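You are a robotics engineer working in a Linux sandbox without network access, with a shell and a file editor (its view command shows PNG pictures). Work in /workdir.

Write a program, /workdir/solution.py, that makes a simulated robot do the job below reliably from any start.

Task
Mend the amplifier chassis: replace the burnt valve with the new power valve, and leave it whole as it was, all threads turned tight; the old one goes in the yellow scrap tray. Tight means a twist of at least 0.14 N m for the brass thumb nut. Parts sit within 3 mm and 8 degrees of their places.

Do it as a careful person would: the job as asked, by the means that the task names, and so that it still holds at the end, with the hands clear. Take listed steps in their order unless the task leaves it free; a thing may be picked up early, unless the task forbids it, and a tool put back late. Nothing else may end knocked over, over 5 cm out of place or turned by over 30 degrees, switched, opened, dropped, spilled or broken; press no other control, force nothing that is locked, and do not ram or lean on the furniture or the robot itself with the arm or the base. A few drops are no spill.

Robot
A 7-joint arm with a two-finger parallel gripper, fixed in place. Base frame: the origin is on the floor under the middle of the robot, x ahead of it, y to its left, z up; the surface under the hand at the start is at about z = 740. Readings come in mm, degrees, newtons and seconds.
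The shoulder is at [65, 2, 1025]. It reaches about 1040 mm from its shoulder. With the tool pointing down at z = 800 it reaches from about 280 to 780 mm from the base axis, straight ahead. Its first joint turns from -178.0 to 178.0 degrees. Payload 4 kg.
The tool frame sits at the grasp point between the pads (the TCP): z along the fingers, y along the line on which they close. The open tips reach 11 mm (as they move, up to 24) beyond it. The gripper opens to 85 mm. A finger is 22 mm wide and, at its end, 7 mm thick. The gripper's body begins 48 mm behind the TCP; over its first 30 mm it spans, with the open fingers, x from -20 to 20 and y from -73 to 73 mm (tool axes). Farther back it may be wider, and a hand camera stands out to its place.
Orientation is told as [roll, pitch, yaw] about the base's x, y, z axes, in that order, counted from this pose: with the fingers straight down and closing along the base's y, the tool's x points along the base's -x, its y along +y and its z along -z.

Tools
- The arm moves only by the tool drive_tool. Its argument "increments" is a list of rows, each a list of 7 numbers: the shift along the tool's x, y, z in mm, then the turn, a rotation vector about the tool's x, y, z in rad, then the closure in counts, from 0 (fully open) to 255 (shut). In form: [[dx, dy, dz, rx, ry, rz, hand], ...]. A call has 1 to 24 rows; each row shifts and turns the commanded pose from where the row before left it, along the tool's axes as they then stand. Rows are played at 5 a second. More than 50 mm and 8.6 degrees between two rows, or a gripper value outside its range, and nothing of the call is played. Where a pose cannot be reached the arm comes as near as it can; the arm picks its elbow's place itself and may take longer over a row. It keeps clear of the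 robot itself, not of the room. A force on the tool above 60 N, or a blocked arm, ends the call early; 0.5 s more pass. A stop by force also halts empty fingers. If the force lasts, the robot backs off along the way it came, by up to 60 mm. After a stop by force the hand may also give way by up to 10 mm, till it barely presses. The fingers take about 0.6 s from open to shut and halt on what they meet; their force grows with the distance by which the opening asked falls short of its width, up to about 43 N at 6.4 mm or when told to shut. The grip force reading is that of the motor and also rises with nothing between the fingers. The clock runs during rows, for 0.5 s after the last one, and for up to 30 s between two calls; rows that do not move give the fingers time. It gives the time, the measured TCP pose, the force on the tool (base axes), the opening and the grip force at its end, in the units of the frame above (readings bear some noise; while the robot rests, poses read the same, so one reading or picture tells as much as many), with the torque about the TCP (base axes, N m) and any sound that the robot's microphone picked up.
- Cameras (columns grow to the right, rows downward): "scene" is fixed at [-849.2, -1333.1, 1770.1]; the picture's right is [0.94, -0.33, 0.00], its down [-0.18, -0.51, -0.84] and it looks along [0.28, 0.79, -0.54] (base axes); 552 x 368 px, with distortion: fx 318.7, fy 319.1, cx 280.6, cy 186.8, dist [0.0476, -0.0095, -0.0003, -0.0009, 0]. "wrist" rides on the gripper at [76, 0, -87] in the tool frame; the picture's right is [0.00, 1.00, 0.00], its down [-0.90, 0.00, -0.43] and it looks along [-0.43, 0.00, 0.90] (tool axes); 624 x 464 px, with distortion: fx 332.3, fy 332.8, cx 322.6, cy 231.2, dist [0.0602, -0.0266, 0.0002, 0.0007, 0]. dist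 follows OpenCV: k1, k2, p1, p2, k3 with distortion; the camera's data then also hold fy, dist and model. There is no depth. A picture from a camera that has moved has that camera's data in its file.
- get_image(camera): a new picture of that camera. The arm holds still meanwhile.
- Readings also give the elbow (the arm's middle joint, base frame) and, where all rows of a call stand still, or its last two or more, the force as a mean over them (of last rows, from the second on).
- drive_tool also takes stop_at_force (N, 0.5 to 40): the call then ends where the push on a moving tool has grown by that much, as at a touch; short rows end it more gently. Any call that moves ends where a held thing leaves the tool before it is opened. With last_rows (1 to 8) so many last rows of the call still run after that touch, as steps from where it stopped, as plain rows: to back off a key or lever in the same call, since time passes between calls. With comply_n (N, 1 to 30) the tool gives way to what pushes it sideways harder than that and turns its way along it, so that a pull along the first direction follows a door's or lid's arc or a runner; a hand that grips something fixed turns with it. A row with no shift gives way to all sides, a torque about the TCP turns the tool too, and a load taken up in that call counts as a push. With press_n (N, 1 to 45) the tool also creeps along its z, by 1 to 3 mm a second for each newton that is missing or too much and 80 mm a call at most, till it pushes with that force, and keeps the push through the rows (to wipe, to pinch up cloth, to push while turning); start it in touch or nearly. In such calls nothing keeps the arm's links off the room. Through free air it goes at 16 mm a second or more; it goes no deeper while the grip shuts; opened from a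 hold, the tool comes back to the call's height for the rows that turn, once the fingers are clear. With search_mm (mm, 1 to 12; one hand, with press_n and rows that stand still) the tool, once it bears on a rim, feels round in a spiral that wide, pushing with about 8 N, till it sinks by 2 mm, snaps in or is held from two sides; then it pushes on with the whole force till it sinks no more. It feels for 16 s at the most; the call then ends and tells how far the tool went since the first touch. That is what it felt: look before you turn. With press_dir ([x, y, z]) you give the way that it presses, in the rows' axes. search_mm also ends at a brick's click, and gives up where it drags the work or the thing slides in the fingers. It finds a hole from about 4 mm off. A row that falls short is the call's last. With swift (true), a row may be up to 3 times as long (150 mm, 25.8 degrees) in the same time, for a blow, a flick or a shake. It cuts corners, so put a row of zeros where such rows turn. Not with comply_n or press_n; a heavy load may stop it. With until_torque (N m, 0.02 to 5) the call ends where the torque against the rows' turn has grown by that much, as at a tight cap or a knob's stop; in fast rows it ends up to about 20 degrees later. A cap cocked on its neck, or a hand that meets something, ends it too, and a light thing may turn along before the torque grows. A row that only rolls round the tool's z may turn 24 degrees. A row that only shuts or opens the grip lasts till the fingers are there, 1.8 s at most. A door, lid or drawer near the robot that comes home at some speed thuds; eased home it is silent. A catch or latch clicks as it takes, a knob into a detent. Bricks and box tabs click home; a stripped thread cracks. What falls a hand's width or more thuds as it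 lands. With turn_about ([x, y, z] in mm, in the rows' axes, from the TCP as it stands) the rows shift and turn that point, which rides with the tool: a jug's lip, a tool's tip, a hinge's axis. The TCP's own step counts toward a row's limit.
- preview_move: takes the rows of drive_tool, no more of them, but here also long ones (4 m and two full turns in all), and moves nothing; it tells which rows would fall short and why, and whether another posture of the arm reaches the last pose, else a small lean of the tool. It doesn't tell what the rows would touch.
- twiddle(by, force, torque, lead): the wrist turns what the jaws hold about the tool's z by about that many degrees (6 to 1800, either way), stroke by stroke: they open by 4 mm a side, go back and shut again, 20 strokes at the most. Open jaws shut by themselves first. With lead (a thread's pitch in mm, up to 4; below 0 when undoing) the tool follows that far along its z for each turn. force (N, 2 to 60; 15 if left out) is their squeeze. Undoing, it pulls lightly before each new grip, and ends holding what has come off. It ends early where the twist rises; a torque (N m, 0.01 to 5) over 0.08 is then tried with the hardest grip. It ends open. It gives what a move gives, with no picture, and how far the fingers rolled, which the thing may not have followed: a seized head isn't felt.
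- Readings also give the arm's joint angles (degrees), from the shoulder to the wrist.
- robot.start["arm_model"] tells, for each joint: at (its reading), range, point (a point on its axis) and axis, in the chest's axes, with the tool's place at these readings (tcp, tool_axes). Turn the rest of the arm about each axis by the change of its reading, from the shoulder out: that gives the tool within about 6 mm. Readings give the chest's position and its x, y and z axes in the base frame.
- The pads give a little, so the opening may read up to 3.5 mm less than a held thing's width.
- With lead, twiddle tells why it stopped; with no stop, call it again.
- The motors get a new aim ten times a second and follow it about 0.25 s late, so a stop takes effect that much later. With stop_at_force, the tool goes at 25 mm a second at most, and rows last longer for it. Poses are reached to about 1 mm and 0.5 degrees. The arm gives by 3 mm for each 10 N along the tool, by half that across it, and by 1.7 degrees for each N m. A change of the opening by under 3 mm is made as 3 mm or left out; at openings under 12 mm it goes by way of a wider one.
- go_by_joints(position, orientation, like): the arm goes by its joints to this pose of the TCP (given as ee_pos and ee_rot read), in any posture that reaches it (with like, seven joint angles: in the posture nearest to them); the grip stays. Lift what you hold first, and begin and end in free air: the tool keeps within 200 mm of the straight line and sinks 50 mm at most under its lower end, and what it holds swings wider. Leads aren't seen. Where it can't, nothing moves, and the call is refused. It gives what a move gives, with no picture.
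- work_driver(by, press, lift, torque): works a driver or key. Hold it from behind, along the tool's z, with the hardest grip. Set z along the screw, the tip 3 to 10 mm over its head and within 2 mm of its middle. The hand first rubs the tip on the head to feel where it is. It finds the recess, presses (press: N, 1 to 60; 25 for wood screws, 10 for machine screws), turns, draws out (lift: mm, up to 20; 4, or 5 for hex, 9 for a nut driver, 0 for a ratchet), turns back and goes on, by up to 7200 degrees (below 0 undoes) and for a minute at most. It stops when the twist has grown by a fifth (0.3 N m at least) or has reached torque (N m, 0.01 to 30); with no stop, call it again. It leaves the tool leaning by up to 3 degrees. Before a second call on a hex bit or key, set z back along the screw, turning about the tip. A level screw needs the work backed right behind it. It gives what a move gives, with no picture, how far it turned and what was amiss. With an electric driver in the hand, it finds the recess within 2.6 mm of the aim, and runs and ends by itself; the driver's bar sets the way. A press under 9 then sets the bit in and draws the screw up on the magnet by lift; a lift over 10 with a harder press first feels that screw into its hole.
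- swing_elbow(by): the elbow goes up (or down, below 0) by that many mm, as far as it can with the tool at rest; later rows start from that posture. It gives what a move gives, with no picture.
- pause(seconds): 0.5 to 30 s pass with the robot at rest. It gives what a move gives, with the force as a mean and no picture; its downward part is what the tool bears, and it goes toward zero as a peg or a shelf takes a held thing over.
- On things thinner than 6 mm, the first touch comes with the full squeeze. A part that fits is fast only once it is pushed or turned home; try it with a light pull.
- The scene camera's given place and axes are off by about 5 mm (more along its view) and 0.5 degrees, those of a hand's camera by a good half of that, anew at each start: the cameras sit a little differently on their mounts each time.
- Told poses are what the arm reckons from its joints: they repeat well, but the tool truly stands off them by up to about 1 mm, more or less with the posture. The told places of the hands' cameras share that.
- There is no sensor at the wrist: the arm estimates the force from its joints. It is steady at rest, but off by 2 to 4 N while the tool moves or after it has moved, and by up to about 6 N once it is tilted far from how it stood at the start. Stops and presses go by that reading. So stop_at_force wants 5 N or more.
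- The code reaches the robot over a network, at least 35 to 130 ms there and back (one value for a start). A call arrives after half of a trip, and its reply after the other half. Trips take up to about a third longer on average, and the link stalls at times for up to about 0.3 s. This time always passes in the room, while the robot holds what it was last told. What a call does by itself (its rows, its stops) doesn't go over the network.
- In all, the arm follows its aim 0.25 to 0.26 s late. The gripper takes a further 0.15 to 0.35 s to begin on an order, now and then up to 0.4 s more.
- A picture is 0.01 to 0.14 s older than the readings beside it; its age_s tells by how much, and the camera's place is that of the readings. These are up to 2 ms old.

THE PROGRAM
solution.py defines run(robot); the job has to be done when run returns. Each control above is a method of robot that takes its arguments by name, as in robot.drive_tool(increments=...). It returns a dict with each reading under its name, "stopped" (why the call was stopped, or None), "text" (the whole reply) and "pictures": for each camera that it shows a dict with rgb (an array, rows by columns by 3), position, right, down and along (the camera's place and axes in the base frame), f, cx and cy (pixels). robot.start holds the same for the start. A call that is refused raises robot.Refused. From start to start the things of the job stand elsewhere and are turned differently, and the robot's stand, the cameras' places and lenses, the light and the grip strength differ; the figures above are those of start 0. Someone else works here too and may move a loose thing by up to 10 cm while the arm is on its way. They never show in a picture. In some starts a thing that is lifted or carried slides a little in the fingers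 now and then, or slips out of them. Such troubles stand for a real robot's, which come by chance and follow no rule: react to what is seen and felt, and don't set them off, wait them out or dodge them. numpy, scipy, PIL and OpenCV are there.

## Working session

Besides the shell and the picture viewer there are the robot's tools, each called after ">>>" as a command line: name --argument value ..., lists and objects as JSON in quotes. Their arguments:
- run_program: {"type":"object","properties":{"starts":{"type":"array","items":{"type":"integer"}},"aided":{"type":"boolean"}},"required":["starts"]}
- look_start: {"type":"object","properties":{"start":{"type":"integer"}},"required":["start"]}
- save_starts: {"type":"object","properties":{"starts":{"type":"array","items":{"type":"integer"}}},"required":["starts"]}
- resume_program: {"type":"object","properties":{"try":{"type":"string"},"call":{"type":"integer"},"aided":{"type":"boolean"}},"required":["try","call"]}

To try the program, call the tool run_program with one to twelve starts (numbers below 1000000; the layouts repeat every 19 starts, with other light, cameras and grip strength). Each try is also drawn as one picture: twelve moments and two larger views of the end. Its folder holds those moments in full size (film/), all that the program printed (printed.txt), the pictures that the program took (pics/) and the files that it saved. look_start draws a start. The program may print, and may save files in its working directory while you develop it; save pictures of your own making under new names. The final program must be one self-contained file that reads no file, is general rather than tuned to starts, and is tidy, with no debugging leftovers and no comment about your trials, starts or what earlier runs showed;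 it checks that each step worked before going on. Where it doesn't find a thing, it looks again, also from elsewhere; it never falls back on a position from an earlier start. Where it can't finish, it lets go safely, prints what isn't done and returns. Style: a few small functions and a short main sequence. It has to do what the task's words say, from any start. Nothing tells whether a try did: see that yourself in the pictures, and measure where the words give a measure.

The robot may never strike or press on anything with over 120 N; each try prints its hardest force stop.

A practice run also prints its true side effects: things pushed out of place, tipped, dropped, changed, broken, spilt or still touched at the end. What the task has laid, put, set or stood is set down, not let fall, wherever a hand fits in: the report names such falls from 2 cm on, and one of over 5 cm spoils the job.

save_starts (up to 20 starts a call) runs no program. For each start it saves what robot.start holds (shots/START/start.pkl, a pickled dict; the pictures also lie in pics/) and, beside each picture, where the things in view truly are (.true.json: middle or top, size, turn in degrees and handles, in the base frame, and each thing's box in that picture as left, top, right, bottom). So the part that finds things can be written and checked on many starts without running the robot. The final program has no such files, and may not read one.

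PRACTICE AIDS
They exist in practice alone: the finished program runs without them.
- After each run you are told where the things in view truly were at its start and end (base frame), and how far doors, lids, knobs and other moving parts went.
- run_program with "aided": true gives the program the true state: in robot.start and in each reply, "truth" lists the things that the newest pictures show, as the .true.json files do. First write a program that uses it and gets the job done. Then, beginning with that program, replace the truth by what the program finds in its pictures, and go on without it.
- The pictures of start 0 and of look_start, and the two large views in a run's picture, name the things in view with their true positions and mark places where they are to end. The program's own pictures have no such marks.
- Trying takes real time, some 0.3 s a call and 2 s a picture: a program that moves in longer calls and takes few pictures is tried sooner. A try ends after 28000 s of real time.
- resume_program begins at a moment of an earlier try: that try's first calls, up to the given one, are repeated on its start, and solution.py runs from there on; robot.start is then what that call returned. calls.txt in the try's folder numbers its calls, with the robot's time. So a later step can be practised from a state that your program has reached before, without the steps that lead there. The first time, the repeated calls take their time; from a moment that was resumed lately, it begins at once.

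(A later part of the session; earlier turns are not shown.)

```bash
cd /workdir && cat src/30_view.py src/40_arm.py
```

```text
# ---------------------------------------------------------------- pictures

class View:
    """A picture of the hand camera, with the camera's pose corrected by its mounting error."""

    def __init__(self, picture, mount, tool, opening):
        self.rgb = cv2.GaussianBlur(picture["rgb"].astype(np.float32), (0, 0), 0.7)
        self.told = shift(*picture["position"])
        self.told[:3, :3] = Rotation.from_matrix(
            np.c_[picture["right"], picture["down"], picture["along"]]).as_matrix()
        self.focal = np.array([picture["f"], picture.get("fy", picture["f"])])
        self.centre = np.array([picture["cx"], picture["cy"]])
        self.lens = picture.get("dist", np.zeros(5))
        self.tool, self.camera = tool, self.told @ twist(mount)
        self.blank_fingers(opening)

    def blank_fingers(self, opening):
        hidden = np.zeros(self.rgb.shape[:2], np.uint8)
        for low, high in finger_boxes(opening):
            corners = self.pixels(place(self.tool, list(product(*zip(low, high)))))
            cv2.fillConvexPoly(hidden, cv2.convexHull(np.int32(np.round(corners))), 1)
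        self.rgb[cv2.dilate(hidden, np.ones((5, 5))) > 0] = np.nan

    def pixels(self, points, camera=None):
        local = place(inv(self.camera if camera is None else camera), points)
        xy = np.clip(local[..., :2] / np.maximum(local[..., 2:], 1.0), -1.6, 1.6)
        x, y = xy[..., 0], xy[..., 1]
        k1, k2, p1, p2, k3 = self.lens
        r2 = x * x + y * y
        bent = xy * (1 + r2 * (k1 + r2 * (k2 + r2 * k3)))[..., None]
        bent += np.stack([2 * p1 * x * y + p2 * (r2 + 2 * x * x), p1 * (r2 + 2 * y * y) + 2 * p2 * x * y], -1)
        return bent * self.focal + self.centre

    def at_pixels(self, pixels):
        """The colours at a 2-D array of pixels; NaN outside the picture and on the fingers."""
        return cv2.remap(self.rgb, np.float32(pixels), None, cv2.INTER_LINEAR,
                         borderMode=cv2.BORDER_CONSTANT, borderValue=(np.nan,) * 3)

    def colours(self, points):
        return self.at_pixels(self.pixels(points))


def nearest_edges(view, curves, reach):
    """For each piece of the curves: the strongest edge within reach pixels, its normal and its strength."""
    a = view.pixels(np.vstack([curve[:-1] for curve in curves]))
    b = view.pixels(np.vstack([curve[1:] for curve in curves]))
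    normal = (b - a)[:, ::-1] * (1, -1) / (norm(b - a, axis=1, keepdims=True) + 1e-9)
    steps = np.arange(-reach - 0.75, reach + 0.76, 0.25)
    profile = np.mean([view.at_pixels((a + (b - a) * part)[:, None] + steps[:, None] * normal[:, None])
                       for part in (0.2, 0.5, 0.8)], axis=0)
    profile = np.sqrt(profile + 4)
    slope = np.nan_to_num(norm(profile[:, 4:] - profile[:, :-4], axis=2))
    peak = (slope[:, 1:-1] >= slope[:, :-2]) & (slope[:, 1:-1] > slope[:, 2:])
    steps, slope = steps[3:-3], slope[:, 1:-1] * peak
    best = np.argmax(slope * np.exp(-0.5 * (steps / reach) ** 2), axis=1)
    seen = np.isfinite(profile).all(axis=(1, 2))
    return (a + b) / 2 + steps[best, None] * normal, normal, np.where(seen, slope[np.arange(len(best)), best], np.nan)


def middles(curves):
    return np.vstack([(curve[:-1] + curve[1:]) / 2 for curve in curves])


WIDE = (8, 5, 3, 2, 1.5)


def fit_edges(views, outline, start, leeway, reaches=(5, 3, 2, 1.5)):
    """Adjust the numbers of outline(numbers, view) to the edges seen; also gives the share of it that is matched."""
    numbers = np.array(start, float)
    for reach in reaches:
        edges = [nearest_edges(view, outline(numbers, view), reach) for view in views]

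        def misses(trial):
            across = [np.sum((view.pixels(middles(outline(trial, view))) - spot) * normal, axis=1)
                      * np.sqrt(np.clip(np.nan_to_num(strength) / 0.8, 0, 1))
                      for view, (spot, normal, strength) in zip(views, edges)]
            return np.r_[reach / 2 * np.arctan(np.concatenate(across) * 2 / reach), (trial - start) / leeway]

        numbers = least_squares(misses, numbers, max_nfev=8).x
    strength = np.concatenate([nearest_edges(view, outline(numbers, view), 1)[2] for view in views])
    return numbers, np.sum(strength > 0.25) / max(np.isfinite(strength).sum(), 0.4 * len(strength))


def fit_pose(views, outline, guess, leeway, reaches=(5, 3, 2, 1.5)):
    """Refine a thing's pose within a leeway of shifts and turns in its own frame (0: fixed)."""
    free = np.flatnonzero(leeway)

    def posed(numbers):
        six = np.zeros(6)
        six[free] = numbers
        return guess @ twist(six)

    def curves(numbers, view):
        pose = posed(numbers)
        return [place(pose, curve) for curve in outline(place(inv(pose), view.camera[:3, 3]))]

    numbers, quality = fit_edges(views, curves, np.zeros(len(free)), np.array(leeway)[free], reaches)
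    return posed(numbers), quality


def grid(half, pitch):
    axis = np.arange(-(half // pitch), half // pitch + 1) * float(pitch)
    return np.meshgrid(axis, axis)


def contrast(values, spread, full):
    """How far each value lies over those around it, from -1 to 1; 0 where nothing is seen."""
    seen = np.isfinite(values)
    mean = (cv2.GaussianBlur(np.nan_to_num(values), (0, 0), spread)
            / (cv2.GaussianBlur(np.float32(seen), (0, 0), spread) + 1e-6))
    return np.nan_to_num(np.clip((values - mean) / full, -1, 1))


def band(x, y, half_x, half_y, inner, outer):
    """1 where a point lies between two distances from the border of a rectangle (inside is below 0)."""
    out = np.maximum(np.abs(x) - half_x, np.abs(y) - half_y)
    return 1.0 * ((out >= inner) & (out < outer))


def ring(x, y, inner, outer):
    return 1.0 * ((np.hypot(x, y) >= inner) & (np.hypot(x, y) < outer))


@dataclass
class Kind:
    """How a thing looks from above: its outline, and colour features with where they are high or low around it."""
    name: str
    outline: object
    cues: list
    size: float
    pitch: float
    yaws: range
    distance: float
    least: float
    quality: float = 0.5

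    def search(self, view, plane, half, count=1):
        """The best matches on a level plane, within half of its origin, as (score, pose)."""
        x, y = grid(half + self.size, self.pitch)
        colours = np.log(view.colours(place(plane, np.dstack([x, y, 0 * x]))) + 8).transpose(2, 0, 1)
        features = [np.float32(feature(*colours)) for feature, _ in self.cues]
        u, v = grid(self.size, self.pitch)
        best, best_yaw = np.full(x.shape, -1.0), np.zeros(x.shape)
        for yaw in self.yaws:
            c, s = np.cos(np.radians(yaw)), np.sin(np.radians(yaw))
            score = np.min([correlate(feature, weights(c * u + s * v, c * v - s * u))
                            for feature, (_, weights) in zip(features, self.cues)], axis=0)
            best_yaw[score > best] = yaw
            best = np.maximum(best, score)
        best[np.maximum(np.abs(x), np.abs(y)) > half] = -1
        found = []
        for _ in range(count):
            at = np.unravel_index(np.argmax(best), best.shape)
            found.append((best[at], plane @ flat(x[at], y[at], best_yaw[at])))
            best[np.hypot(x - x[at], y - y[at]) < max(self.size / 5, 15)] = -1
        return found

    def sight(self, view, guess, half, plausible=lambda pose: True):
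        """The thing's pose within half of the guess and level with it, or None."""
        best, most = None, 0
        for score, pose in self.search(view, guess, half, 4):
            if self.yaws.stop == 180:
                pose = facing(pose, yaw_of(guess))
            if score > self.least and plausible(pose):
                pose, quality = fit_pose([view], self.outline, pose, (10, 10, 0, 0, 0, 5 * (len(self.yaws) > 1)), WIDE)
                if quality > self.quality and score + quality > most:
                    best, most = pose, score + quality
        return best


def correlate(feature, weights):
    weights = np.where(weights > 0, weights / weights.clip(0).sum(), weights / (-weights).clip(0).sum()) / 2
    return cv2.filter2D(feature, -1, np.float32(weights), borderType=cv2.BORDER_CONSTANT)


def warm(r, g, b):
    return contrast(np.minimum(r - b, 0.5) + 0.3 * g.clip(4.2), 6, 0.1)


def yellow(r, g, b):
    return contrast(2 * g - b - 0.5 * r, 10, 0.25)


def red(r, g, b):
    return contrast(r - g, 12, 0.15)


def brown(r, g, b):
    return np.nan_to_num(np.clip(np.minimum((r - g - 0.1) / 0.05, (r - 2 * g + b + 0.04) / 0.04), -1, 1), nan=-1)


def dark(r, g, b):
    disc = cv2.getStructuringElement(cv2.MORPH_ELLIPSE, (21, 21))
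    spots = cv2.morphologyEx(cv2.medianBlur(np.nan_to_num(g), 3), cv2.MORPH_BLACKHAT, disc)
    return np.clip(spots / 0.3 - 0.5, 0, 2) * np.nan_to_num(np.clip((0.5 - r + b) / 0.2, 0, 1))


BOARD = Kind("board", lambda eye: rectangle(0, 0, 0, 610, 300, 30),
             [(warm, lambda x, y: band(x, y, 305, 150, 0, 30) - band(x, y, 305, 150, -30, 0))],
             385, 6, range(0, 180, 2), 560, 0.4)
CHASSIS = Kind("chassis", chassis_outline,
               [(warm, lambda x, y: (band(x, y - 30, 130, 70, -12, 0) - band(x, y - 30, 130, 70, 3, 15)) * (y < 40)),
                (lambda r, g, b: contrast(r + g - b, 12, 0.3),
                 lambda x, y: band(x, y - 15, 120, 15, -15, 0) - band(np.abs(x) - 92, y - 72, 28, 18, -18, 0))],
               190, 3, range(0, 360, 3), 330, 0.2, 0.65)
BLOCK = Kind("block", block_outline, [(warm, lambda x, y: band(x, y, 26, 26, -8, 0) - band(x, y, 26, 26, 2, 8))],
             50, 2, range(-10, 11, 2), 220, 0.3)
TRAY = Kind("tray", lambda eye: rectangle(0, 0, 0, 130, 100),
            [(yellow, lambda x, y: band(x, y, 65, 50, -12, 0) - band(x, y, 65, 50, 3, 18))],
            110, 3, range(0, 180, 3), 300, 0.4)
GUARD = Kind("guard", guard_outline, [(red, lambda x, y: band(x, y, 84, 23, -9, 0) - band(x, y, 84, 23, 2, 12))],
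             104, 2, range(0, 180, 2), 250, 0.35)
NUT = Kind("nut", nut_outline, [(yellow, lambda x, y: ring(x, y, 4, 10.5) - ring(x, y, 12.5, 18))],
           20, 1, range(1), 180, 0.3)
SOCKET = Kind("socket", socket_outline,
              [(lambda r, g, b: contrast(g, 10, 0.3), lambda x, y: ring(x, y, 5.5, 15) - ring(x, y, 0, 3.5))],
              16, 0.5, range(1), 180, 0.3)
SPARE = Kind("lying valve", lambda eye: [place(LYING, curve) for curve in valve_outline(place(inv(LYING), eye))],
             [(brown, lambda x, y: band(x + 21, y, 10, 15, -12, 0) - band(x - 10, y, 18, 10, -12, 0)
               - band(x + 21, y, 10, 15, 3, 9) * (np.abs(y) > 15)),
              (dark, lambda x, y: ring(x - 32, y, 0, 13) * (x > 33) - ring(x - 32, y, 17, 24) * (x > 28)
               - band(x - 14, y, 11, 8, -12, 0))],
             60, 1.5, range(0, 360, 4), 220, 0.25, 0.65)


def with_stripe(view, valve):
    """The upright valve's pose turned so that its white stripe points along -y; None if the stripe is not in sight."""
    eye = bearing(place(inv(valve), view.camera[:3, 3]))
    angles = eye + np.arange(-90.0, 91.0)
    around = 15.4 * np.c_[np.cos(np.radians(angles)), np.sin(np.radians(angles)), 0 * angles]
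    blue = np.median(view.colours(place(valve, [around + (0, 0, z) for z in range(4, 17)]))[..., 2], axis=0)
    blue = np.nan_to_num(blue, nan=255)
    ratio = (blue[14:-14] + 8) / (np.maximum(blue[:-28], blue[28:]) + 8)
    at = np.argmax(ratio)
    if not 1.6 < ratio[at] or np.isnan(view.colours(place(valve, [[around[at + 14] + (0, 0, 10)]]))).any():
        return None
    window = slice(at, at + 29)
    weights = np.clip(blue[window] - (blue[at + 14] + max(blue[at], blue[at + 28])) / 2, 0, None)
    return valve @ turn("z", np.average(angles[window], weights=weights) + 90)


# ---------------------------------------------------------------- moving the arm

def hand(yaw, tilt=0.0):
    """The hand with its camera looking along yaw; a tilt above 0 leans it so that the camera comes up."""
    return turn("z", yaw) @ turn("y", tilt) @ DOWN


def raised(pose, by):
    return shift(z=by) @ pose


def outward(pose):
    return bearing(pose[:3, 3] - SHOULDER)


def viewpoint(target, distance, yaw, tilt):
    """The tool pose that shows the target a little above the picture's middle, clear of the fingers."""
    return shift(*target) @ hand(yaw, tilt) @ inv(CAMERA @ turn("y", 8) @ shift(z=distance))


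def unlike(a, b):
    """How far two postures differ, leaving out turns of two joints in line that cancel."""
    d = a - b
    return max(abs(d[0] - d[2]), abs(d[0]) / 3, abs(d[1]), abs(d[4] + d[6]), abs(d[4]) / 2, abs(d[5]))


class Arm:
    """The robot, what it holds, and moves that keep clear of the things on the bench."""

    def __init__(self, robot, bench):
        self.robot, self.state, self.bench = robot, robot.start, bench
        self.aim, self.opening = self.pose, self.width
        self.mount = np.zeros(6)
        self.load = self.held = None

    @property
    def pose(self):
        pose = shift(*self.state["ee_pos"])
        pose[:3, :3] = Rotation.from_euler("xyz", self.state["ee_rot"], degrees=True).as_matrix()
        return pose @ DOWN

    @property
    def width(self):
        return self.state["gripper_width"]

    @property
    def joints(self):
        return np.array(self.state["joint angles"])

    @property
    def carried(self):
        return self.pose @ self.held

    def carrying(self, pose):
        """The tool pose that brings the load to this pose."""
        return pose @ inv(self.held)

    def note(self, reply):
        self.state = reply
        far, turned = gap(self.aim, self.pose)
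        stopped = reply["stopped"] or ""
        if stopped or far > 8 or turned > 4:
            self.aim = self.pose
        if self.load and self.width < 10:
            name, self.load = self.load, None
            self.bench[name] = fallen(name, self.carried)
            raise Failed(f"the {name} slipped out of the fingers")
        return stopped

    def row(self, step=np.eye(4), opening=None):
        turned = Rotation.from_matrix(step[:3, :3]).as_rotvec()
        opening = min(self.opening if opening is None else opening, OPEN)
        return [*step[:3, 3].tolist(), *turned.tolist(), round(255 * (1 - opening / OPEN))]

    def move(self, pose, step=35, **options):
        """Go in a straight line; tells why it stopped early, if it did."""
        way = steps_between(self.aim, pose, step)
        for part in (way[i:i + 25] for i in range(0, len(way) - 1, 24)):
            rows, self.aim = [self.row(inv(a) @ b) for a, b in zip(part, part[1:])], part[-1]
            stopped = self.note(self.robot.drive_tool(increments=rows, **options))
            if stopped:
                return stopped
        return ""

    def settle(self, pose):
        """Go to a near pose in free air exactly: a move by joints leaves no error from earlier rows."""
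        self.move(pose, 15)
        self.by_joints(pose, self.joints, 0)

    def press(self, force, **options):
        """Push straight down with that force, then rest where the push has led."""
        down = (-self.pose[2, :3]).tolist()
        self.note(self.robot.drive_tool(increments=[self.row()] * 8, press_n=force, press_dir=down, **options))
        self.by_joints(self.pose, self.joints, 0)

    def spin(self, sense):
        """Turn a nut by one swing of the wrist (sense 1 tightens, -1 undoes), following its thread."""
        roll, lead = turn("z", sense * SWING / 10), shift(z=sense * PITCH * SWING / 360)
        rows = [self.row(step, 0) for step in [np.eye(4)] + [roll] * 10]
        rows += [self.row(step) for step in [np.eye(4), lead] + [inv(roll)] * 10]
        self.aim = self.aim @ lead
        if self.note(self.robot.drive_tool(increments=rows)):
            raise Failed("the hand was stopped while it turned a nut")

    def twiddle(self, by, **options):
        stopped = self.note(self.robot.twiddle(by=by, lead=PITCH * np.sign(by).item(), force=25, **options))
        self.aim = self.pose
        return stopped

    def grip(self, opening):
        self.opening = opening
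        self.note(self.robot.drive_tool(increments=[self.row()] * 2))

    def hold(self, name, pose):
        self.bench.pop(name, None)
        self.load, self.held = name, inv(self.pose) @ pose

    def release(self):
        """Open a little and leave the load where it is."""
        self.bench[self.load], self.load = self.carried, None
        self.grip(self.width + 9)
        self.draw_back()

    def draw_back(self):
        self.move(self.aim @ BACK, 15)

    def look(self):
        picture = self.robot.get_image(camera="wrist")["pictures"]["wrist"]
        return View(picture, self.mount, self.pose, self.width)

    def points(self):
        points = hand_points(round(self.width))
        return np.vstack([points, place(self.held, POINTS[kind_of(self.load)])]) if self.load else points

    def is_free(self, poses, points, room, but=None):
        solids = self.bench.solids(but)
        return all(clearance(pose, points, solids) >= room for pose in poses)

    def room(self, pose):
        return clearance(pose, self.points(), self.bench.solids())

    def gate(self, pose):
        """The pose over everything from which this one is reached in a straight line; None if there is none."""
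        points, room = self.points(), min(8, self.room(pose) - 0.5)
        rise = max(0, CLEAR_HEIGHT - place(pose, points)[:, 2].min())
        inward = unit((SHOULDER - pose[:3, 3]) * (1, 1, 0))
        for back in (0, 40, 80, 130, 180, 240):
            gate = raised(shift(*back * inward) @ pose, rise)
            way = steps_between(gate, pose, 20)
            if np.isfinite(posture(way)[0]) and self.is_free(way, points, room):
                return gate
        return None

    def choose(self, options, room, but=None):
        """Of the options (cost, tool poses in turn), the poses of the cheapest that is in reach and leaves room."""
        ranked = []
        for cost, poses in options:
            strain, q = posture(poses)
            if np.isfinite(cost + strain):
                ranked.append((cost + strain + np.abs(q[0] - self.joints).max() / 200, len(ranked), poses))
        bare, things = hand_points(round(self.width) + (9 if self.load else 0)), self.bench.solids(but)[1:]
        best, least = None, np.inf
        for cost, _, poses in sorted(ranked):
            if cost < least and self.is_free(poses[::-1], bare, room, but):
                way = poses[:1] + [pose for a, b in zip(poses, poses[1:]) for pose in steps_between(a, b, 12)[1:]]
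                near = min(clearance(pose, bare, things) for pose in way)
                cost += 0.6 * max(0, 6 - near)
                if cost < least and near >= room and self.room(poses[0]) > 2 and self.gate(poses[0]) is not None:
                    best, least = poses, cost
        return best

    def goes_straight(self, pose, q):
        """Whether a straight move to the pose is free and leaves the arm near the posture q."""
        way = steps_between(self.pose, pose)
        strain, angles = posture(way)
        return (np.isfinite(strain) and max(unlike(angles[0], self.joints), unlike(angles[-1], q)) < 45
                and self.is_free(way, self.points(), min(8, self.room(way[0]) - 1, self.room(pose) - 1)))

    def travel(self, *poses):
        """Go to the first pose, over everything if need be, in a posture that also serves for the others."""
        pose = poses[0]
        if not self.goes_straight(pose, posture(poses)[1][0]):
            leave, enter = self.gate(self.pose), self.gate(pose)
            if enter is None:
                raise Failed("there is no way to the next pose")
            if leave is not None and gap(leave, self.pose)[0] > 3:
                self.move(leave)
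            q = posture([enter, *poses])[1][0]
            if self.goes_straight(enter, q):
                self.move(enter)
            if gap(self.pose, enter)[0] > 5 or gap(self.pose, enter)[1] > 3:
                self.swing(enter, q)
        if max(gap(self.pose, pose)) > 1.5:
            self.move(pose)
        if gap(self.pose, pose)[0] > 6 or gap(self.pose, pose)[1] > 4:
            raise Failed("the arm fell short of its pose")

    def swing(self, pose, q):
        """Go by the joints, by way of upright poses higher up if the direct way is too low or is refused."""
        way = [tool_pose(angles) for angles in np.linspace(self.joints, q, 16)]
        if self.is_free(way, self.points(), 14) and self.by_joints(pose, q):
            return
        for here, angles in ((self.pose, self.joints), (pose, q)):
            roll = np.clip(angles[6] + angles[4] * np.cos(np.radians(angles[5])), -165, 165)
            upright = np.array([outward(here), 15, 0, 75, 0, 90, roll])
            self.by_joints(tool_pose(upright), upright)
        if not self.by_joints(pose, q):
            raise Failed("there is no way to the next pose")

    def by_joints(self, pose, q, splits=2):
        angles = Rotation.from_matrix((pose @ DOWN)[:3, :3]).as_euler("xyz", degrees=True)
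        try:
            reply = self.robot.go_by_joints(position=pose[:3, 3].tolist(), orientation=angles.tolist(), like=q.tolist())
        except self.robot.Refused:
            half = (self.joints + q) / 2
            return splits > 0 and self.by_joints(tool_pose(half), half, splits - 1) and self.by_joints(pose, q, splits - 1)
        self.aim = pose
        self.note(reply)
        return True

    def view_of(self, target, distance, slant=0, yaw=None):
        """Look at a point from about that far, that much off the vertical, and along that yaw if one is given."""
        poses = self.choose([(abs(abs(17.5 - tilt) - slant) / 8 + 3 * abs(scale - 1)
                              + (0 if yaw is None else abs(wrap(along - yaw)) / 20),
                              [viewpoint(target, distance * scale, along, tilt)])
                             for along in range(0, 360, 15) for tilt in range(-32, 49, 10) for scale in (0.85, 1, 1.25)], 15)
        if poses is None:
            raise Failed("there is no place to look from")
        self.travel(*poses)
        return self.look()
```

```bash
cd /workdir && cat src/50_find.py src/60_handle.py
```

```text
# ---------------------------------------------------------------- finding things

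def find(arm, kind, guess, plausible=lambda pose: True):
    """Look for a thing around a guess: from above, then from farther off and from other sides."""
    for scale, slant, side in ((1, 0, None), (1.6, 0, 90), (1.6, 15, -90), (2, 15, 180)):
        view = arm.view_of(guess[:3, 3], scale * kind.distance, slant, side and outward(guess) + side)
        pose = kind.sight(view, guess, 120 * scale ** 1.5, plausible)
        if pose is not None and (scale > 1 or gap(pose, guess)[0] > kind.distance / 5):
            pose = kind.sight(arm.view_of(pose[:3, 3], kind.distance), pose, 30, plausible)
        if pose is not None:
            return pose
    raise Failed(f"the {kind.name} was not found")


def find_board(arm):
    """Look around for the grey board; gives a view of it."""
    view, first = arm.look(), outward(arm.pose)
    for side in sorted(range(-120, 121, 40), key=lambda side: abs(side - first)):
        for _ in range(3):
            score, guess = BOARD.search(view, shift(z=MAT), 850)[0]
            if score < 0.25:
                break
            view = arm.view_of(guess[:3, 3], BOARD.distance)
            board = BOARD.sight(view, guess, 60)
            if board is not None:
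                arm.bench["board"] = facing(board, outward(board) - 90)
                return view
        view = arm.view_of(place(flat(*SHOULDER[:2], side), (550, 0, MAT)), BOARD.distance)
    raise Failed("the board was not found")


def find_chassis(arm):
    """Find the chassis again, in case it has been moved with all that is on it."""
    bench = arm.bench
    old, new = bench["chassis"], find(arm, CHASSIS, bench["chassis"])
    if gap(old, new)[0] > 3 or gap(old, new)[1] > 1.5:
        bench.update({name: new @ inv(old) @ pose for name, pose in bench.items() if is_mounted(pose)})


def find_loose(arm, name):
    """Find a thing that lies on or beside the board."""
    bench, kind = arm.bench, {"nut": NUT, "guard": GUARD, "valve": SPARE, "tray": TRAY}[kind_of(name)]
    last = bench[name] @ inv(LYING) if kind is SPARE else bench[name]
    guess = flat(*last[:2, 3], yaw_of(last), MAT + RESTING[kind_of(name)])

    def plausible(pose):
        x, y, _ = place(inv(bench["board"]), pose[:3, 3])
        return abs(x) < 380 and -230 < y < 175 and clearance(pose, [(0, 0, -4)], bench.solids(name)[1:]) > 0

    found = find(arm, kind, guess, plausible)
    bench[name] = found @ LYING if kind is SPARE else found


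def sight(view, name, pose, held=False):
    """The exact pose of a thing that should be at about this one."""
    if kind_of(name) == "nut":
        seen = NUT.sight(view, pose, 10)
    else:
        if kind_of(name) == "guard":
            outline, leeway = guard_outline, (3, 1, 2, 1, 1, 1) if held else (5, 5, 0, 0, 0, 3)
        else:
            outline = valve_outline
            leeway = (2, 2, 3, 1.5, 1.5, 0) if held else (3, 3, 0, 0, 0, 0) if is_upright(pose) else (0, 2, 2, 2, 0, 0)
        seen, quality = fit_pose([view], outline, pose, leeway, (12, *WIDE))
        seen = seen if quality > 0.5 else None
    if seen is None:
        raise Failed(f"the {name} is not where it should be")
    return seen


def calibrate(arm):
    """Work out the camera's mounting error and the chassis' exact pose from views of the two nuts."""
    bench = arm.bench
    near = min((bench.on_chassis(x, NUT_TOP) for x in STUDS.values()), key=lambda pose: norm(pose[:2, 3]))
    views = [arm.view_of(bench.on_chassis(0, NUT_TOP)[:3, 3], GUARD.distance)]
    for side, height in ((60, 140), (60, 55), (-60, 55), (-120, 110)):
        arm.travel(shift(*near[:3, 3]) @ shift(z=height) @ hand(outward(near) + side))
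        views.append(arm.look())
    seen = [(view, x, NUT.sight(view, bench.on_chassis(x, NUT_TOP), 18)) for view in views for x in STUDS.values()]
    seen = [(view, x, view.pixels(nut[:3, 3])) for view, x, nut in seen if nut is not None]

    def misses(numbers):
        chassis = bench.on_chassis(0, NUT_TOP) @ flat(*numbers[6:])
        return np.concatenate([view.pixels(place(chassis, (x, 0, 0)), view.told @ twist(numbers[:6])) - pixel
                               for view, x, pixel in seen] + [numbers[:3] / 6, numbers[3:6] / 0.6])

    fit = least_squares(misses, np.zeros(9), loss="soft_l1")
    if len(seen) < 5 or len({x for _, x, _ in seen}) < 2 or np.median(np.abs(fit.fun)) > 1:
        raise Failed("the nuts were not seen well enough")
    arm.mount, bench["chassis"] = fit.x[:6], bench["chassis"] @ flat(*fit.x[6:])


def survey(arm):
    """Find board, chassis, tray and block."""
    bench = arm.bench
    bench.clear()
    view = find_board(arm)
    guess = GUARD.search(view, raised(bench["board"], GUARD_TOP - MAT), 300)[0][1]
    bench["tray"] = TRAY.search(view, raised(bench["board"], RESTING["tray"]), 380)[0][1]
    bench["block"] = bench["new valve"] = bench["board"] @ BLOCK_ON_BOARD
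    bench["chassis"] = find(arm, CHASSIS, raised(guess, PLATE - GUARD_TOP))
    bench["guard"] = bench.on_chassis(0, GUARD_TOP)
    calibrate(arm)
    bench["guard"] = bench.on_chassis(0, GUARD_TOP)
    bench.update({name: bench.on_chassis(x, NUT_TOP) for name, x in STUDS.items()})
    bench["good valve"], bench["burnt valve"] = (bench.on_chassis(x, SOCKET_TOP) for x in (-SOCKET_X, SOCKET_X))


def find_standing_spare(arm):
    """Whether the new valve stands in its block; if so, note which way its stripe points."""
    bench = arm.bench
    block, stripe = bench["block"], yaw_of(bench["new valve"]) + 90
    yaws = sorted(outward(block) + np.array([15, 115, -115]), key=lambda yaw: abs(wrap(yaw - stripe)))
    for yaw in yaws:
        view = arm.view_of(place(block, (0, 0, 25)), 180, 40, yaw)
        try:
            valve = sight(view, "new valve", block)
        except Failed:
            if yaw == yaws[0]:
                return False
            continue
        striped = with_stripe(view, valve)
        bench["new valve"] = flat(*valve[:2, 3], outward(block) + 90, BLOCK_TOP) if striped is None else striped
        if striped is not None:
            break
    return True


def find_spare(arm):
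    """Find the new valve, standing in its block or lying."""
    bench = arm.bench
    if not (is_upright(bench["new valve"]) and find_standing_spare(arm)):
        find_loose(arm, "new valve")


def tell_valves_apart(arm):
    """The burnt valve is the one with a milky instead of a black dome."""
    bench, names = arm.bench, ("burnt valve", "good valve")
    dome = np.array([circle(0, 0, 64.2 + 11.9 * np.cos(a), 13.7 * np.sin(a), 12) for a in (0.2, 0.4, 0.6, 0.8)])
    for slant in (0, 20, 30):
        view = arm.view_of(bench.on_chassis(0, GUARD_TOP)[:3, 3], 200, slant)
        shades = [np.median(view.colours(place(bench[name], dome)).min(axis=2)) + 10 for name in names]
        if max(shades) > 1.8 * min(shades):
            bench["good valve"], bench["burnt valve"] = (bench[names[i]] for i in np.argsort(shades))
            return
    raise Failed("neither valve looks burnt")


# ---------------------------------------------------------------- taking and setting down

def plan_grasp(arm, name, grasps):
    """Open the fingers for a thing; gives the way to the best of the grasps (cost, tool pose in its frame), or None."""
    thing = arm.bench[name]
    arm.grip(WIDTH[kind_of(name)] + (8 if kind_of(name) == "valve" else 13))
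    return arm.choose([(cost, [thing @ grasp @ BACK, thing @ grasp]) for cost, grasp in grasps], 1.5, name)


def reach_for(arm, name, grasps):
    """Bring the open fingers round a thing, after a last look at it."""
    thing, poses = arm.bench[name], plan_grasp(arm, name, grasps)
    if poses is None:
        raise Failed(f"the {name} is out of reach")
    arm.travel(*poses)
    arm.bench[name] = sight(arm.look(), name, thing)
    pose = arm.bench[name] @ inv(thing) @ poses[1]
    arm.settle(between(pose, pose @ BACK, 0.7))
    if arm.move(pose, 5, stop_at_force=10) and gap(arm.pose, pose)[0] > 3:
        arm.draw_back()
        raise Failed(f"the fingers met something on their way to the {name}")


def take(arm, name, grasps):
    """Grip a thing and lift it straight off its place."""
    reach_for(arm, name, grasps)
    opened = arm.opening
    arm.grip(0)
    if abs(arm.width - WIDTH[kind_of(name)]) > 3.5:
        arm.grip(opened)
        arm.draw_back()
        raise Failed(f"the {name} is not between the fingers")
    arm.hold(name, arm.bench[name])
    lift(arm)


def lift(arm):
    if arm.move(raised(arm.aim, 25), 4):
        raise Failed(f"the {arm.load} does not come free")


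def check_load(arm):
    """Measure how the load sits in the fingers now; gives the view."""
    view = arm.look()
    arm.hold(arm.load, sight(view, arm.load, arm.carried, held=True))
    return view


def hover(arm, places, height=40):
    """Carry the load to that height over the best of the places (cost, pose); gives that place."""
    tools = [(cost, arm.carrying(pose)) for cost, pose in places]
    poses = arm.choose([(cost, [raised(tool, height), tool, tool @ BACK]) for cost, tool in tools], 0.5)
    if poses is None:
        raise Failed(f"no place for the {arm.load} is in reach")
    arm.travel(*poses)
    return poses[1] @ arm.held


def height_over(arm, seat):
    return arm.carried[2, 3] - seat[2, 3]


def put_down(arm, places):
    """Set the load down on the best of the places."""
    seat = hover(arm, places, 30)
    for _ in range(3):
        arm.move(arm.carrying(raised(seat, -5)), 4, stop_at_force=7)
        if height_over(arm, seat) < 6:
            break
    else:
        if height_over(arm, seat) > 15:
            raise Failed(f"something is in the way of the {arm.load}")
    arm.release()


def lower(arm, seat, start, enough):
    """Lower the load from a height onto its seat, feeling for the way in if it stops short; tells if it is in."""
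    arm.settle(arm.carrying(raised(seat, start)))
    arm.move(arm.carrying(raised(seat, -3)), 2, stop_at_force=7)
    if height_over(arm, seat) > enough:
        arm.press(10, search_mm=3)
    return height_over(arm, seat) <= enough


def laid(arm, spot):
    """The held valve's pose when it lies at a level pose with the hand on top of it."""
    return spot @ LYING @ turn("z", 180 - bearing(-inv(arm.held)[:2, 2]))


def free_spots(bench, kind, yaws, margin):
    """Level poses on the board where a thing of that kind keeps clear of all others, the front rows first."""
    board, solids = bench["board"], bench.solids()[1:]
    points = place(LYING, POINTS[kind]) if kind == "valve" else POINTS[kind]
    for y, x, yaw in product(range(-130, 131, 20), range(-280, 281, 20), yaws):
        spot = flat(x, y, yaw, RESTING[kind])
        if (np.abs(place(spot, points)[:, :2]) < (298, 143)).all() and clearance(board @ spot, points, solids) > margin:
            yield (y + 130) / 100 + gap(board @ spot, bench["chassis"])[0] / 400, board @ spot


def park(arm):
    """Set the load down on a free part of the board; a valve so that its dome points to the robot if it can."""
    kind = kind_of(arm.load)
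    spots = free_spots(arm.bench, kind, range(0, 360, 90 if kind == "nut" else 30), 30 if kind == "valve" else 20)
    if kind == "valve":
        spots = [(cost + abs(wrap(yaw_of(spot) - outward(spot) - 180)) / 30, laid(arm, spot)) for cost, spot in spots]
    put_down(arm, spots)
```

```bash
cd /workdir && cat src/70_job.py build.sh devtail.py
```

```text
# ---------------------------------------------------------------- the new valve

def valve_grasp(along, side, lean, depth):
    """The hand on a valve: that far up, the camera that far round from the stripe, leaning off the valve's axis."""
    return shift(z=along) @ hand(90 + side, -lean) @ shift(z=-depth)


def standing_grasps(sides):
    return [(abs(side) / 20 + abs(lean - 20) / 15 + (along - 54) / 8, valve_grasp(along, side, lean, 15))
            for side in sides for lean in (15, 20, 25, 35, 45) for along in (54, 58)]


def plugging_grasps(bench, socket):
    """Grasps that show the camera the stripe and leave the hand room at the socket."""
    solids, grasps = chassis_solids(bench["chassis"]) + valve_solids(bench["good valve"]), []
    for cost, grasp in standing_grasps(range(-50, 51, 10)):
        tool = socket @ grasp
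        room = min(clearance(pose, hand_points(37), solids) for pose in steps_between(tool, tool @ BACK, 14))
        if room > 2.5:
            grasps.append((cost + posture([raised(tool, 40), tool])[0] + 0.6 * max(0, 6 - room), grasp))
    return [(cost, grasp) for cost, grasp in grasps if np.isfinite(cost)]


def lying_grasps():
    """Grasps that stay just over the mat; the cheap ones come from the dome's side and can stand the valve up."""
    fingers = hand_points(36)
    for along, roll, lean, flip in product((10, 32, 38, 44, 50, 56, 62, 67), range(-30, 31, 10),
                                           (35, 45, 55, 70, 85, 100, 115, 130), (0, 180)):
        grasp = valve_grasp(along, roll - 90, lean, 0) @ turn("z", flip)
        depth = (place(grasp, fingers)[:, 0].max() - 13.5) / grasp[0, 2]
        if depth < fingertip(28) - 3:
            cost = abs(along - 48) / 10 + abs(roll) / 15 + abs(lean - 45) / 30
            yield cost + (0 if stands_up(grasp) else 10), grasp @ shift(z=-depth)


def stands_up(grasp):
    """Whether a valve in this grasp can be set upright with the hand well over the bench."""
    return grasp[2, 2] < -0.55 and grasp[2, 0] < 0 and grasp[2, 3] > 40


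def stand_in_block(arm, grasps):
    """Stand the held valve in its block, turned as far as the arm allows to where those grasps come easily."""
    block = arm.bench["block"]
    places = [flat(*block[:2, 3], yaw, BLOCK_TOP) for yaw in range(0, 360, 10)]
    hover(arm, [(0, pose) for pose in places])
    striped = with_stripe(check_load(arm), arm.carried)
    unseen = arm.carried @ turn("z", bearing(-inv(arm.held)[:2, 2]) + 90 + 150)
    arm.hold(arm.load, unseen if striped is None else striped)
    easiest = min(places, key=lambda pose: min(cost + posture([pose @ grasp])[0] for cost, grasp in grasps))
    seat = hover(arm, [(gap(pose, easiest)[1] / 25, pose) for pose in places])
    for _ in range(3):
        seen = BLOCK.sight(check_load(arm), block, 12)
        arm.bench["block"] = block = block if seen is None else seen
        seat[:2, 3] = block[:2, 3]
        if lower(arm, seat, 18, 4):
            return arm.release()
        arm.move(arm.carrying(raised(seat, 40)), 5)
    raise Failed("the new valve does not go into its block")


def ready_spare(arm, x):
    """Get the new valve to stand in its block so that it can be taken for the socket at x; gives those grasps."""
    grasps = plugging_grasps(arm.bench, arm.bench.on_chassis(x, SOCKET_TOP))
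    for _ in range(8):
        if not arm.load:
            find_spare(arm)
            if not is_upright(arm.bench["new valve"]):
                take(arm, "new valve", lying_grasps())
            elif plan_grasp(arm, "new valve", grasps) is None:
                take(arm, "new valve", standing_grasps(range(-180, 180, 10)))
            else:
                return grasps
        if stands_up(inv(arm.held)):
            stand_in_block(arm, grasps)
        else:
            park(arm)
    raise Failed("the new valve could not be set upright")


def plug_in(arm, socket):
    """Push the held valve into the socket, stripe to the front; tells if it went home."""
    seat = hover(arm, [(0, socket)])
    for error in (0, 0, 3.5, -3.5, 7, -7):
        view = check_load(arm)
        striped, seen = with_stripe(view, arm.carried), SOCKET.sight(view, socket, 10)
        if seen is None:
            raise Failed("the socket is not where it should be")
        if striped is not None:
            arm.hold(arm.load, striped)
        seat = seen @ turn("z", error)
        if lower(arm, seat, 17, 8):
            arm.press(25)
            if height_over(arm, seat) < 2.5:
                return seen
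        arm.move(arm.carrying(raised(seat, 40)), 4)
    raise Failed("the new valve does not go into its socket")


def fit_spare(arm, x):
    """Plug the new valve into the socket at x and leave it standing straight."""
    bench = arm.bench
    if arm.load != "new valve" and not is_mounted(bench["new valve"]):
        take(arm, "new valve", ready_spare(arm, x))
    if arm.load:
        seat = plug_in(arm, bench.on_chassis(x, SOCKET_TOP))
        check_load(arm)
        arm.settle(arm.carrying(flat(*seat[:2, 3], yaw_of(arm.carried), arm.carried[2, 3])))
        arm.release()
    straighten(arm, bench.on_chassis(x, SOCKET_TOP))


def straighten(arm, socket):
    """Check that the new valve stands home and upright in its socket; if not, take hold again and push it so."""
    for _ in range(3):
        views = [arm.view_of(place(socket, (0, 0, 40)), 170, 35, yaw_of(socket) + side) for side in (50, 130)]
        valve, quality = fit_pose(views, valve_outline, socket, (2, 2, 3, 3, 3, 0), WIDE)
        if quality < 0.5:
            raise Failed("the new valve is not seen in its socket")
        arm.bench["new valve"] = valve
        if valve[2, 3] < SOCKET_TOP + 2 and valve[2, 2] > np.cos(np.radians(2.5)):
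            return
        reach_for(arm, "new valve", standing_grasps(range(-90, 91, 10)))
        arm.grip(0)
        arm.hold("new valve", arm.bench["new valve"])
        arm.settle(arm.carrying(flat(*valve[:2, 3], yaw_of(socket), valve[2, 3])))
        arm.press(25)
        arm.release()


# ---------------------------------------------------------------- nuts, guard and the burnt valve

def nut_grasp(nut, side):
    return shift(z=NUT_HEIGHT) @ hand(outward(nut) + side - yaw_of(nut))


def remove_nut(arm, name):
    """Undo a nut and park it."""
    bench = arm.bench
    if not arm.load and is_mounted(bench[name]):
        reach_for(arm, name, [(0, nut_grasp(bench[name], 60))])
        while bench[name][2, 3] < NUT_TOP + THREAD - PITCH:
            arm.spin(-1)
            bench[name] = raised(bench[name], PITCH * SWING / 360)
        if not any("come off" in arm.twiddle(-720) for _ in range(5)):
            raise Failed(f"the {name} does not come off")
        arm.opening = 0
        arm.hold(name, arm.pose @ inv(shift(z=NUT_HEIGHT) @ DOWN))
        lift(arm)
    if arm.load:
        park(arm)
    else:
        find_loose(arm, name)


def fit_nut(arm, name):
    """Put a nut on its stud and turn it tight."""
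    bench = arm.bench
    if not arm.load and not is_mounted(bench[name]):
        find_loose(arm, name)
        take(arm, name, [(0, nut_grasp(bench[name], side)) for side in range(-120, 121, 30)])
    if arm.load:
        stud = bench.on_chassis(STUDS[name], NUT_TOP)
        seat = shift(*stud[:3, 3]) @ hand(outward(stud) - 60) @ arm.held @ shift(*-inv(arm.held)[:3, 3] * 0)
        seat = hover(arm, [(0, flat(*stud[:2, 3], yaw_of(seat), NUT_TOP))], 45)
        check_load(arm)
        if not lower(arm, raised(seat, THREAD), 13, 3):
            arm.move(raised(arm.pose, 30), 5)
            raise Failed(f"the {name} does not go onto its stud")
        bench[name], arm.load = flat(*arm.carried[:2, 3], 0, NUT_TOP + THREAD), None
        arm.grip(WIDTH["nut"] + 10)
        arm.settle(bench[name] @ nut_grasp(bench[name], -60))
    else:
        reach_for(arm, name, [(0, nut_grasp(bench[name], -60))])
    tighten(arm, name)


def tighten(arm, name):
    """Turn the nut between the fingers down until a further twist no longer moves it."""
    bench = arm.bench
    while bench[name][2, 3] > NUT_TOP + 1.2 * PITCH:
        arm.spin(1)
        bench[name] = raised(bench[name], -PITCH * SWING / 360)
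    bench[name] = flat(*bench[name][:2, 3], 0, NUT_TOP)
    tight = False
    for _ in range(8):
        was_tight, tight = tight, "torque" in arm.twiddle(720, torque=TIGHT)
        if was_tight and tight and abs(arm.state["fingers rolled"]) < 90:
            return arm.draw_back()
        arm.settle(flat(*bench[name][:2, 3], outward(bench[name]) - 90, NUT_TOP + NUT_HEIGHT) @ DOWN)
    arm.draw_back()
    raise Failed(f"the {name} does not get tight")


def guard_grasps(bench):
    seat = bench.on_chassis(0, GUARD_TOP)
    return [(posture([seat @ grasp])[0], grasp) for grasp in (shift(z=8) @ hand(yaw) for yaw in (0, 180))]


def remove_guard(arm):
    if not arm.load and is_mounted(arm.bench["guard"]):
        take(arm, "guard", guard_grasps(arm.bench))
    if arm.load:
        park(arm)
    else:
        find_loose(arm, "guard")


def fit_guard(arm):
    bench = arm.bench
    if not arm.load:
        find_loose(arm, "guard")
        take(arm, "guard", guard_grasps(bench))
    seat = hover(arm, [(0, bench.on_chassis(0, GUARD_TOP))], 45)
    check_load(arm)
    if not lower(arm, seat, 22, 2.5):
        arm.move(raised(arm.pose, 30), 5)
        raise Failed("the guard does not go onto its studs")
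    arm.release()


def scrap_burnt_valve(arm):
    """Pull the burnt valve and lay it in the tray."""
    bench = arm.bench
    if not arm.load:
        if is_mounted(bench["burnt valve"]):
            find_loose(arm, "tray")
            take(arm, "burnt valve", [(abs(side) / 60 + (45 - lean) / 5, valve_grasp(along, side, lean, 15))
                                      for side in range(-180, 180, 10) for lean in (25, 35, 45) for along in (52, 56)])
        else:
            raise Failed("the burnt valve has fallen")
    find_loose(arm, "tray")
    spots = [(slope / 5, bench["tray"] @ flat(0, 0, yaw, TRAY_FLOOR + 15.5 + 0.55 * slope - bench["tray"][2, 3]) @ turn("y", -slope))
             for yaw in range(0, 360, 10) for slope in (0, 10, 20)]
    put_down(arm, [(cost, laid(arm, spot)) for cost, spot in spots
                   if clearance(laid(arm, spot), POINTS["valve"], tray_solids(bench["tray"])[1:]) > 4])


# ---------------------------------------------------------------- the job

def attempt(arm, step, *details):
    """Do a step; if it fails, look where the chassis is now and go on from the state reached."""
    for left in range(3, -1, -1):
        try:
            return step(arm, *details)
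        except Failed as failure:
            if not left:
                raise
            print(f"Trying again: {failure}.")
            if "chassis" in arm.bench and step is not survey:
                try:
                    find_chassis(arm)
                except Failed:
                    pass


def hands_clear(arm):
    """Set down what is held and go up."""
    if arm.load:
        park(arm)
    gate = arm.gate(arm.pose)
    arm.move(raised(arm.pose if gate is None else gate, 40))


def run(robot):
    arm = Arm(robot, Bench())
    attempt(arm, survey)
    attempt(arm, ready_spare, SOCKET_X)
    for name in STUDS:
        attempt(arm, remove_nut, name)
    attempt(arm, remove_guard)
    attempt(arm, tell_valves_apart)
    x = SOCKET_X * np.sign(place(inv(arm.bench["chassis"]), arm.bench["burnt valve"][:3, 3])[0])
    attempt(arm, scrap_burnt_valve)
    attempt(arm, fit_spare, x)
    attempt(arm, fit_guard)
    for name in STUDS:
        attempt(arm, fit_nut, name)
    hands_clear(arm)
#!/bin/bash
# build.sh [extra files]  -> solution.py
cd /workdir; cat src/[0-9]*.py "$@" > solution.py; python3 -m py_compile solution.py


# ---- development logging
import pickle as _pk, sys as _sys, time as _time
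np.set_printoptions(precision=2,suppress=True,linewidth=200)
_look=Arm.look; _note=Arm.note; _N=[0]; _T=[None]; _L=open('log.txt','w',buffering=1)
_W0=_time.time()
def log(*a): print(*a,file=_L)
def _chain(n=4):
    f=_sys._getframe(2); out=[]
    while f and len(out)<n:
        if f.f_code.co_name not in ('<lambda>','run','_look2','_note2','_run_code','<module>','<listcomp>','attempt','main') and not f.f_code.co_name.startswith('_'): out.append(f.f_code.co_name)
        f=f.f_back
    return '<'.join(out)
def _look2(self):
    r=self.robot.get_image(camera='wrist'); pic=r['pictures']['wrist']; _T[0]=r.get('truth')
    tag=_chain()
    _pk.dump(dict(pic={k:v for k,v in pic.items()},tool=self.pose,w=self.width,mount=self.mount,truth=_T[0],tag=tag,bench=dict(self.bench),load=self.load,held=self.held),open(f'v{_N[0]:03d}.pkl','wb'))
    log(f'  [look {_N[0]}] {tag}'); _N[0]+=1
    return View(pic,self.mount,self.pose,self.width)
def _note2(self,r):
    keys=('time_s','ee_pos','ee_rot','contact_force','torque','gripper_width','grip_force','joint angles','elbow','chest','joints allow','mean force')
    extra=' | '.join(l[:160] for l in r['text'].split('\n') if not l.startswith(keys))
    log('    t%.0f'%r['time_s'],'W%.0f'%(_time.time()-_W0),_chain(3),r['ee_pos'],r['ee_rot'],'F',r['contact_force'],'Tz',r['torque'][2],'w',r['gripper_width'],'q',np.int32(r['joint angles']).tolist(),extra)
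    return _note(self,r)
Arm.look=_look2; Arm.note=_note2
def truth(name):
    return [t for t in (_T[0] or []) if name in t['name']]
def tr(name):
    for t in truth(name): log('      TRUE',t['name'],t.get('centre',t.get('top')),t.get('yaw'),t.get('tilt'))
def xyz(p): return None if p is None else '%.1f %.1f %.1f yaw %.1f z-axis %s'%(*p[:3,3],yaw_of(p),p[:3,2].round(3))
```

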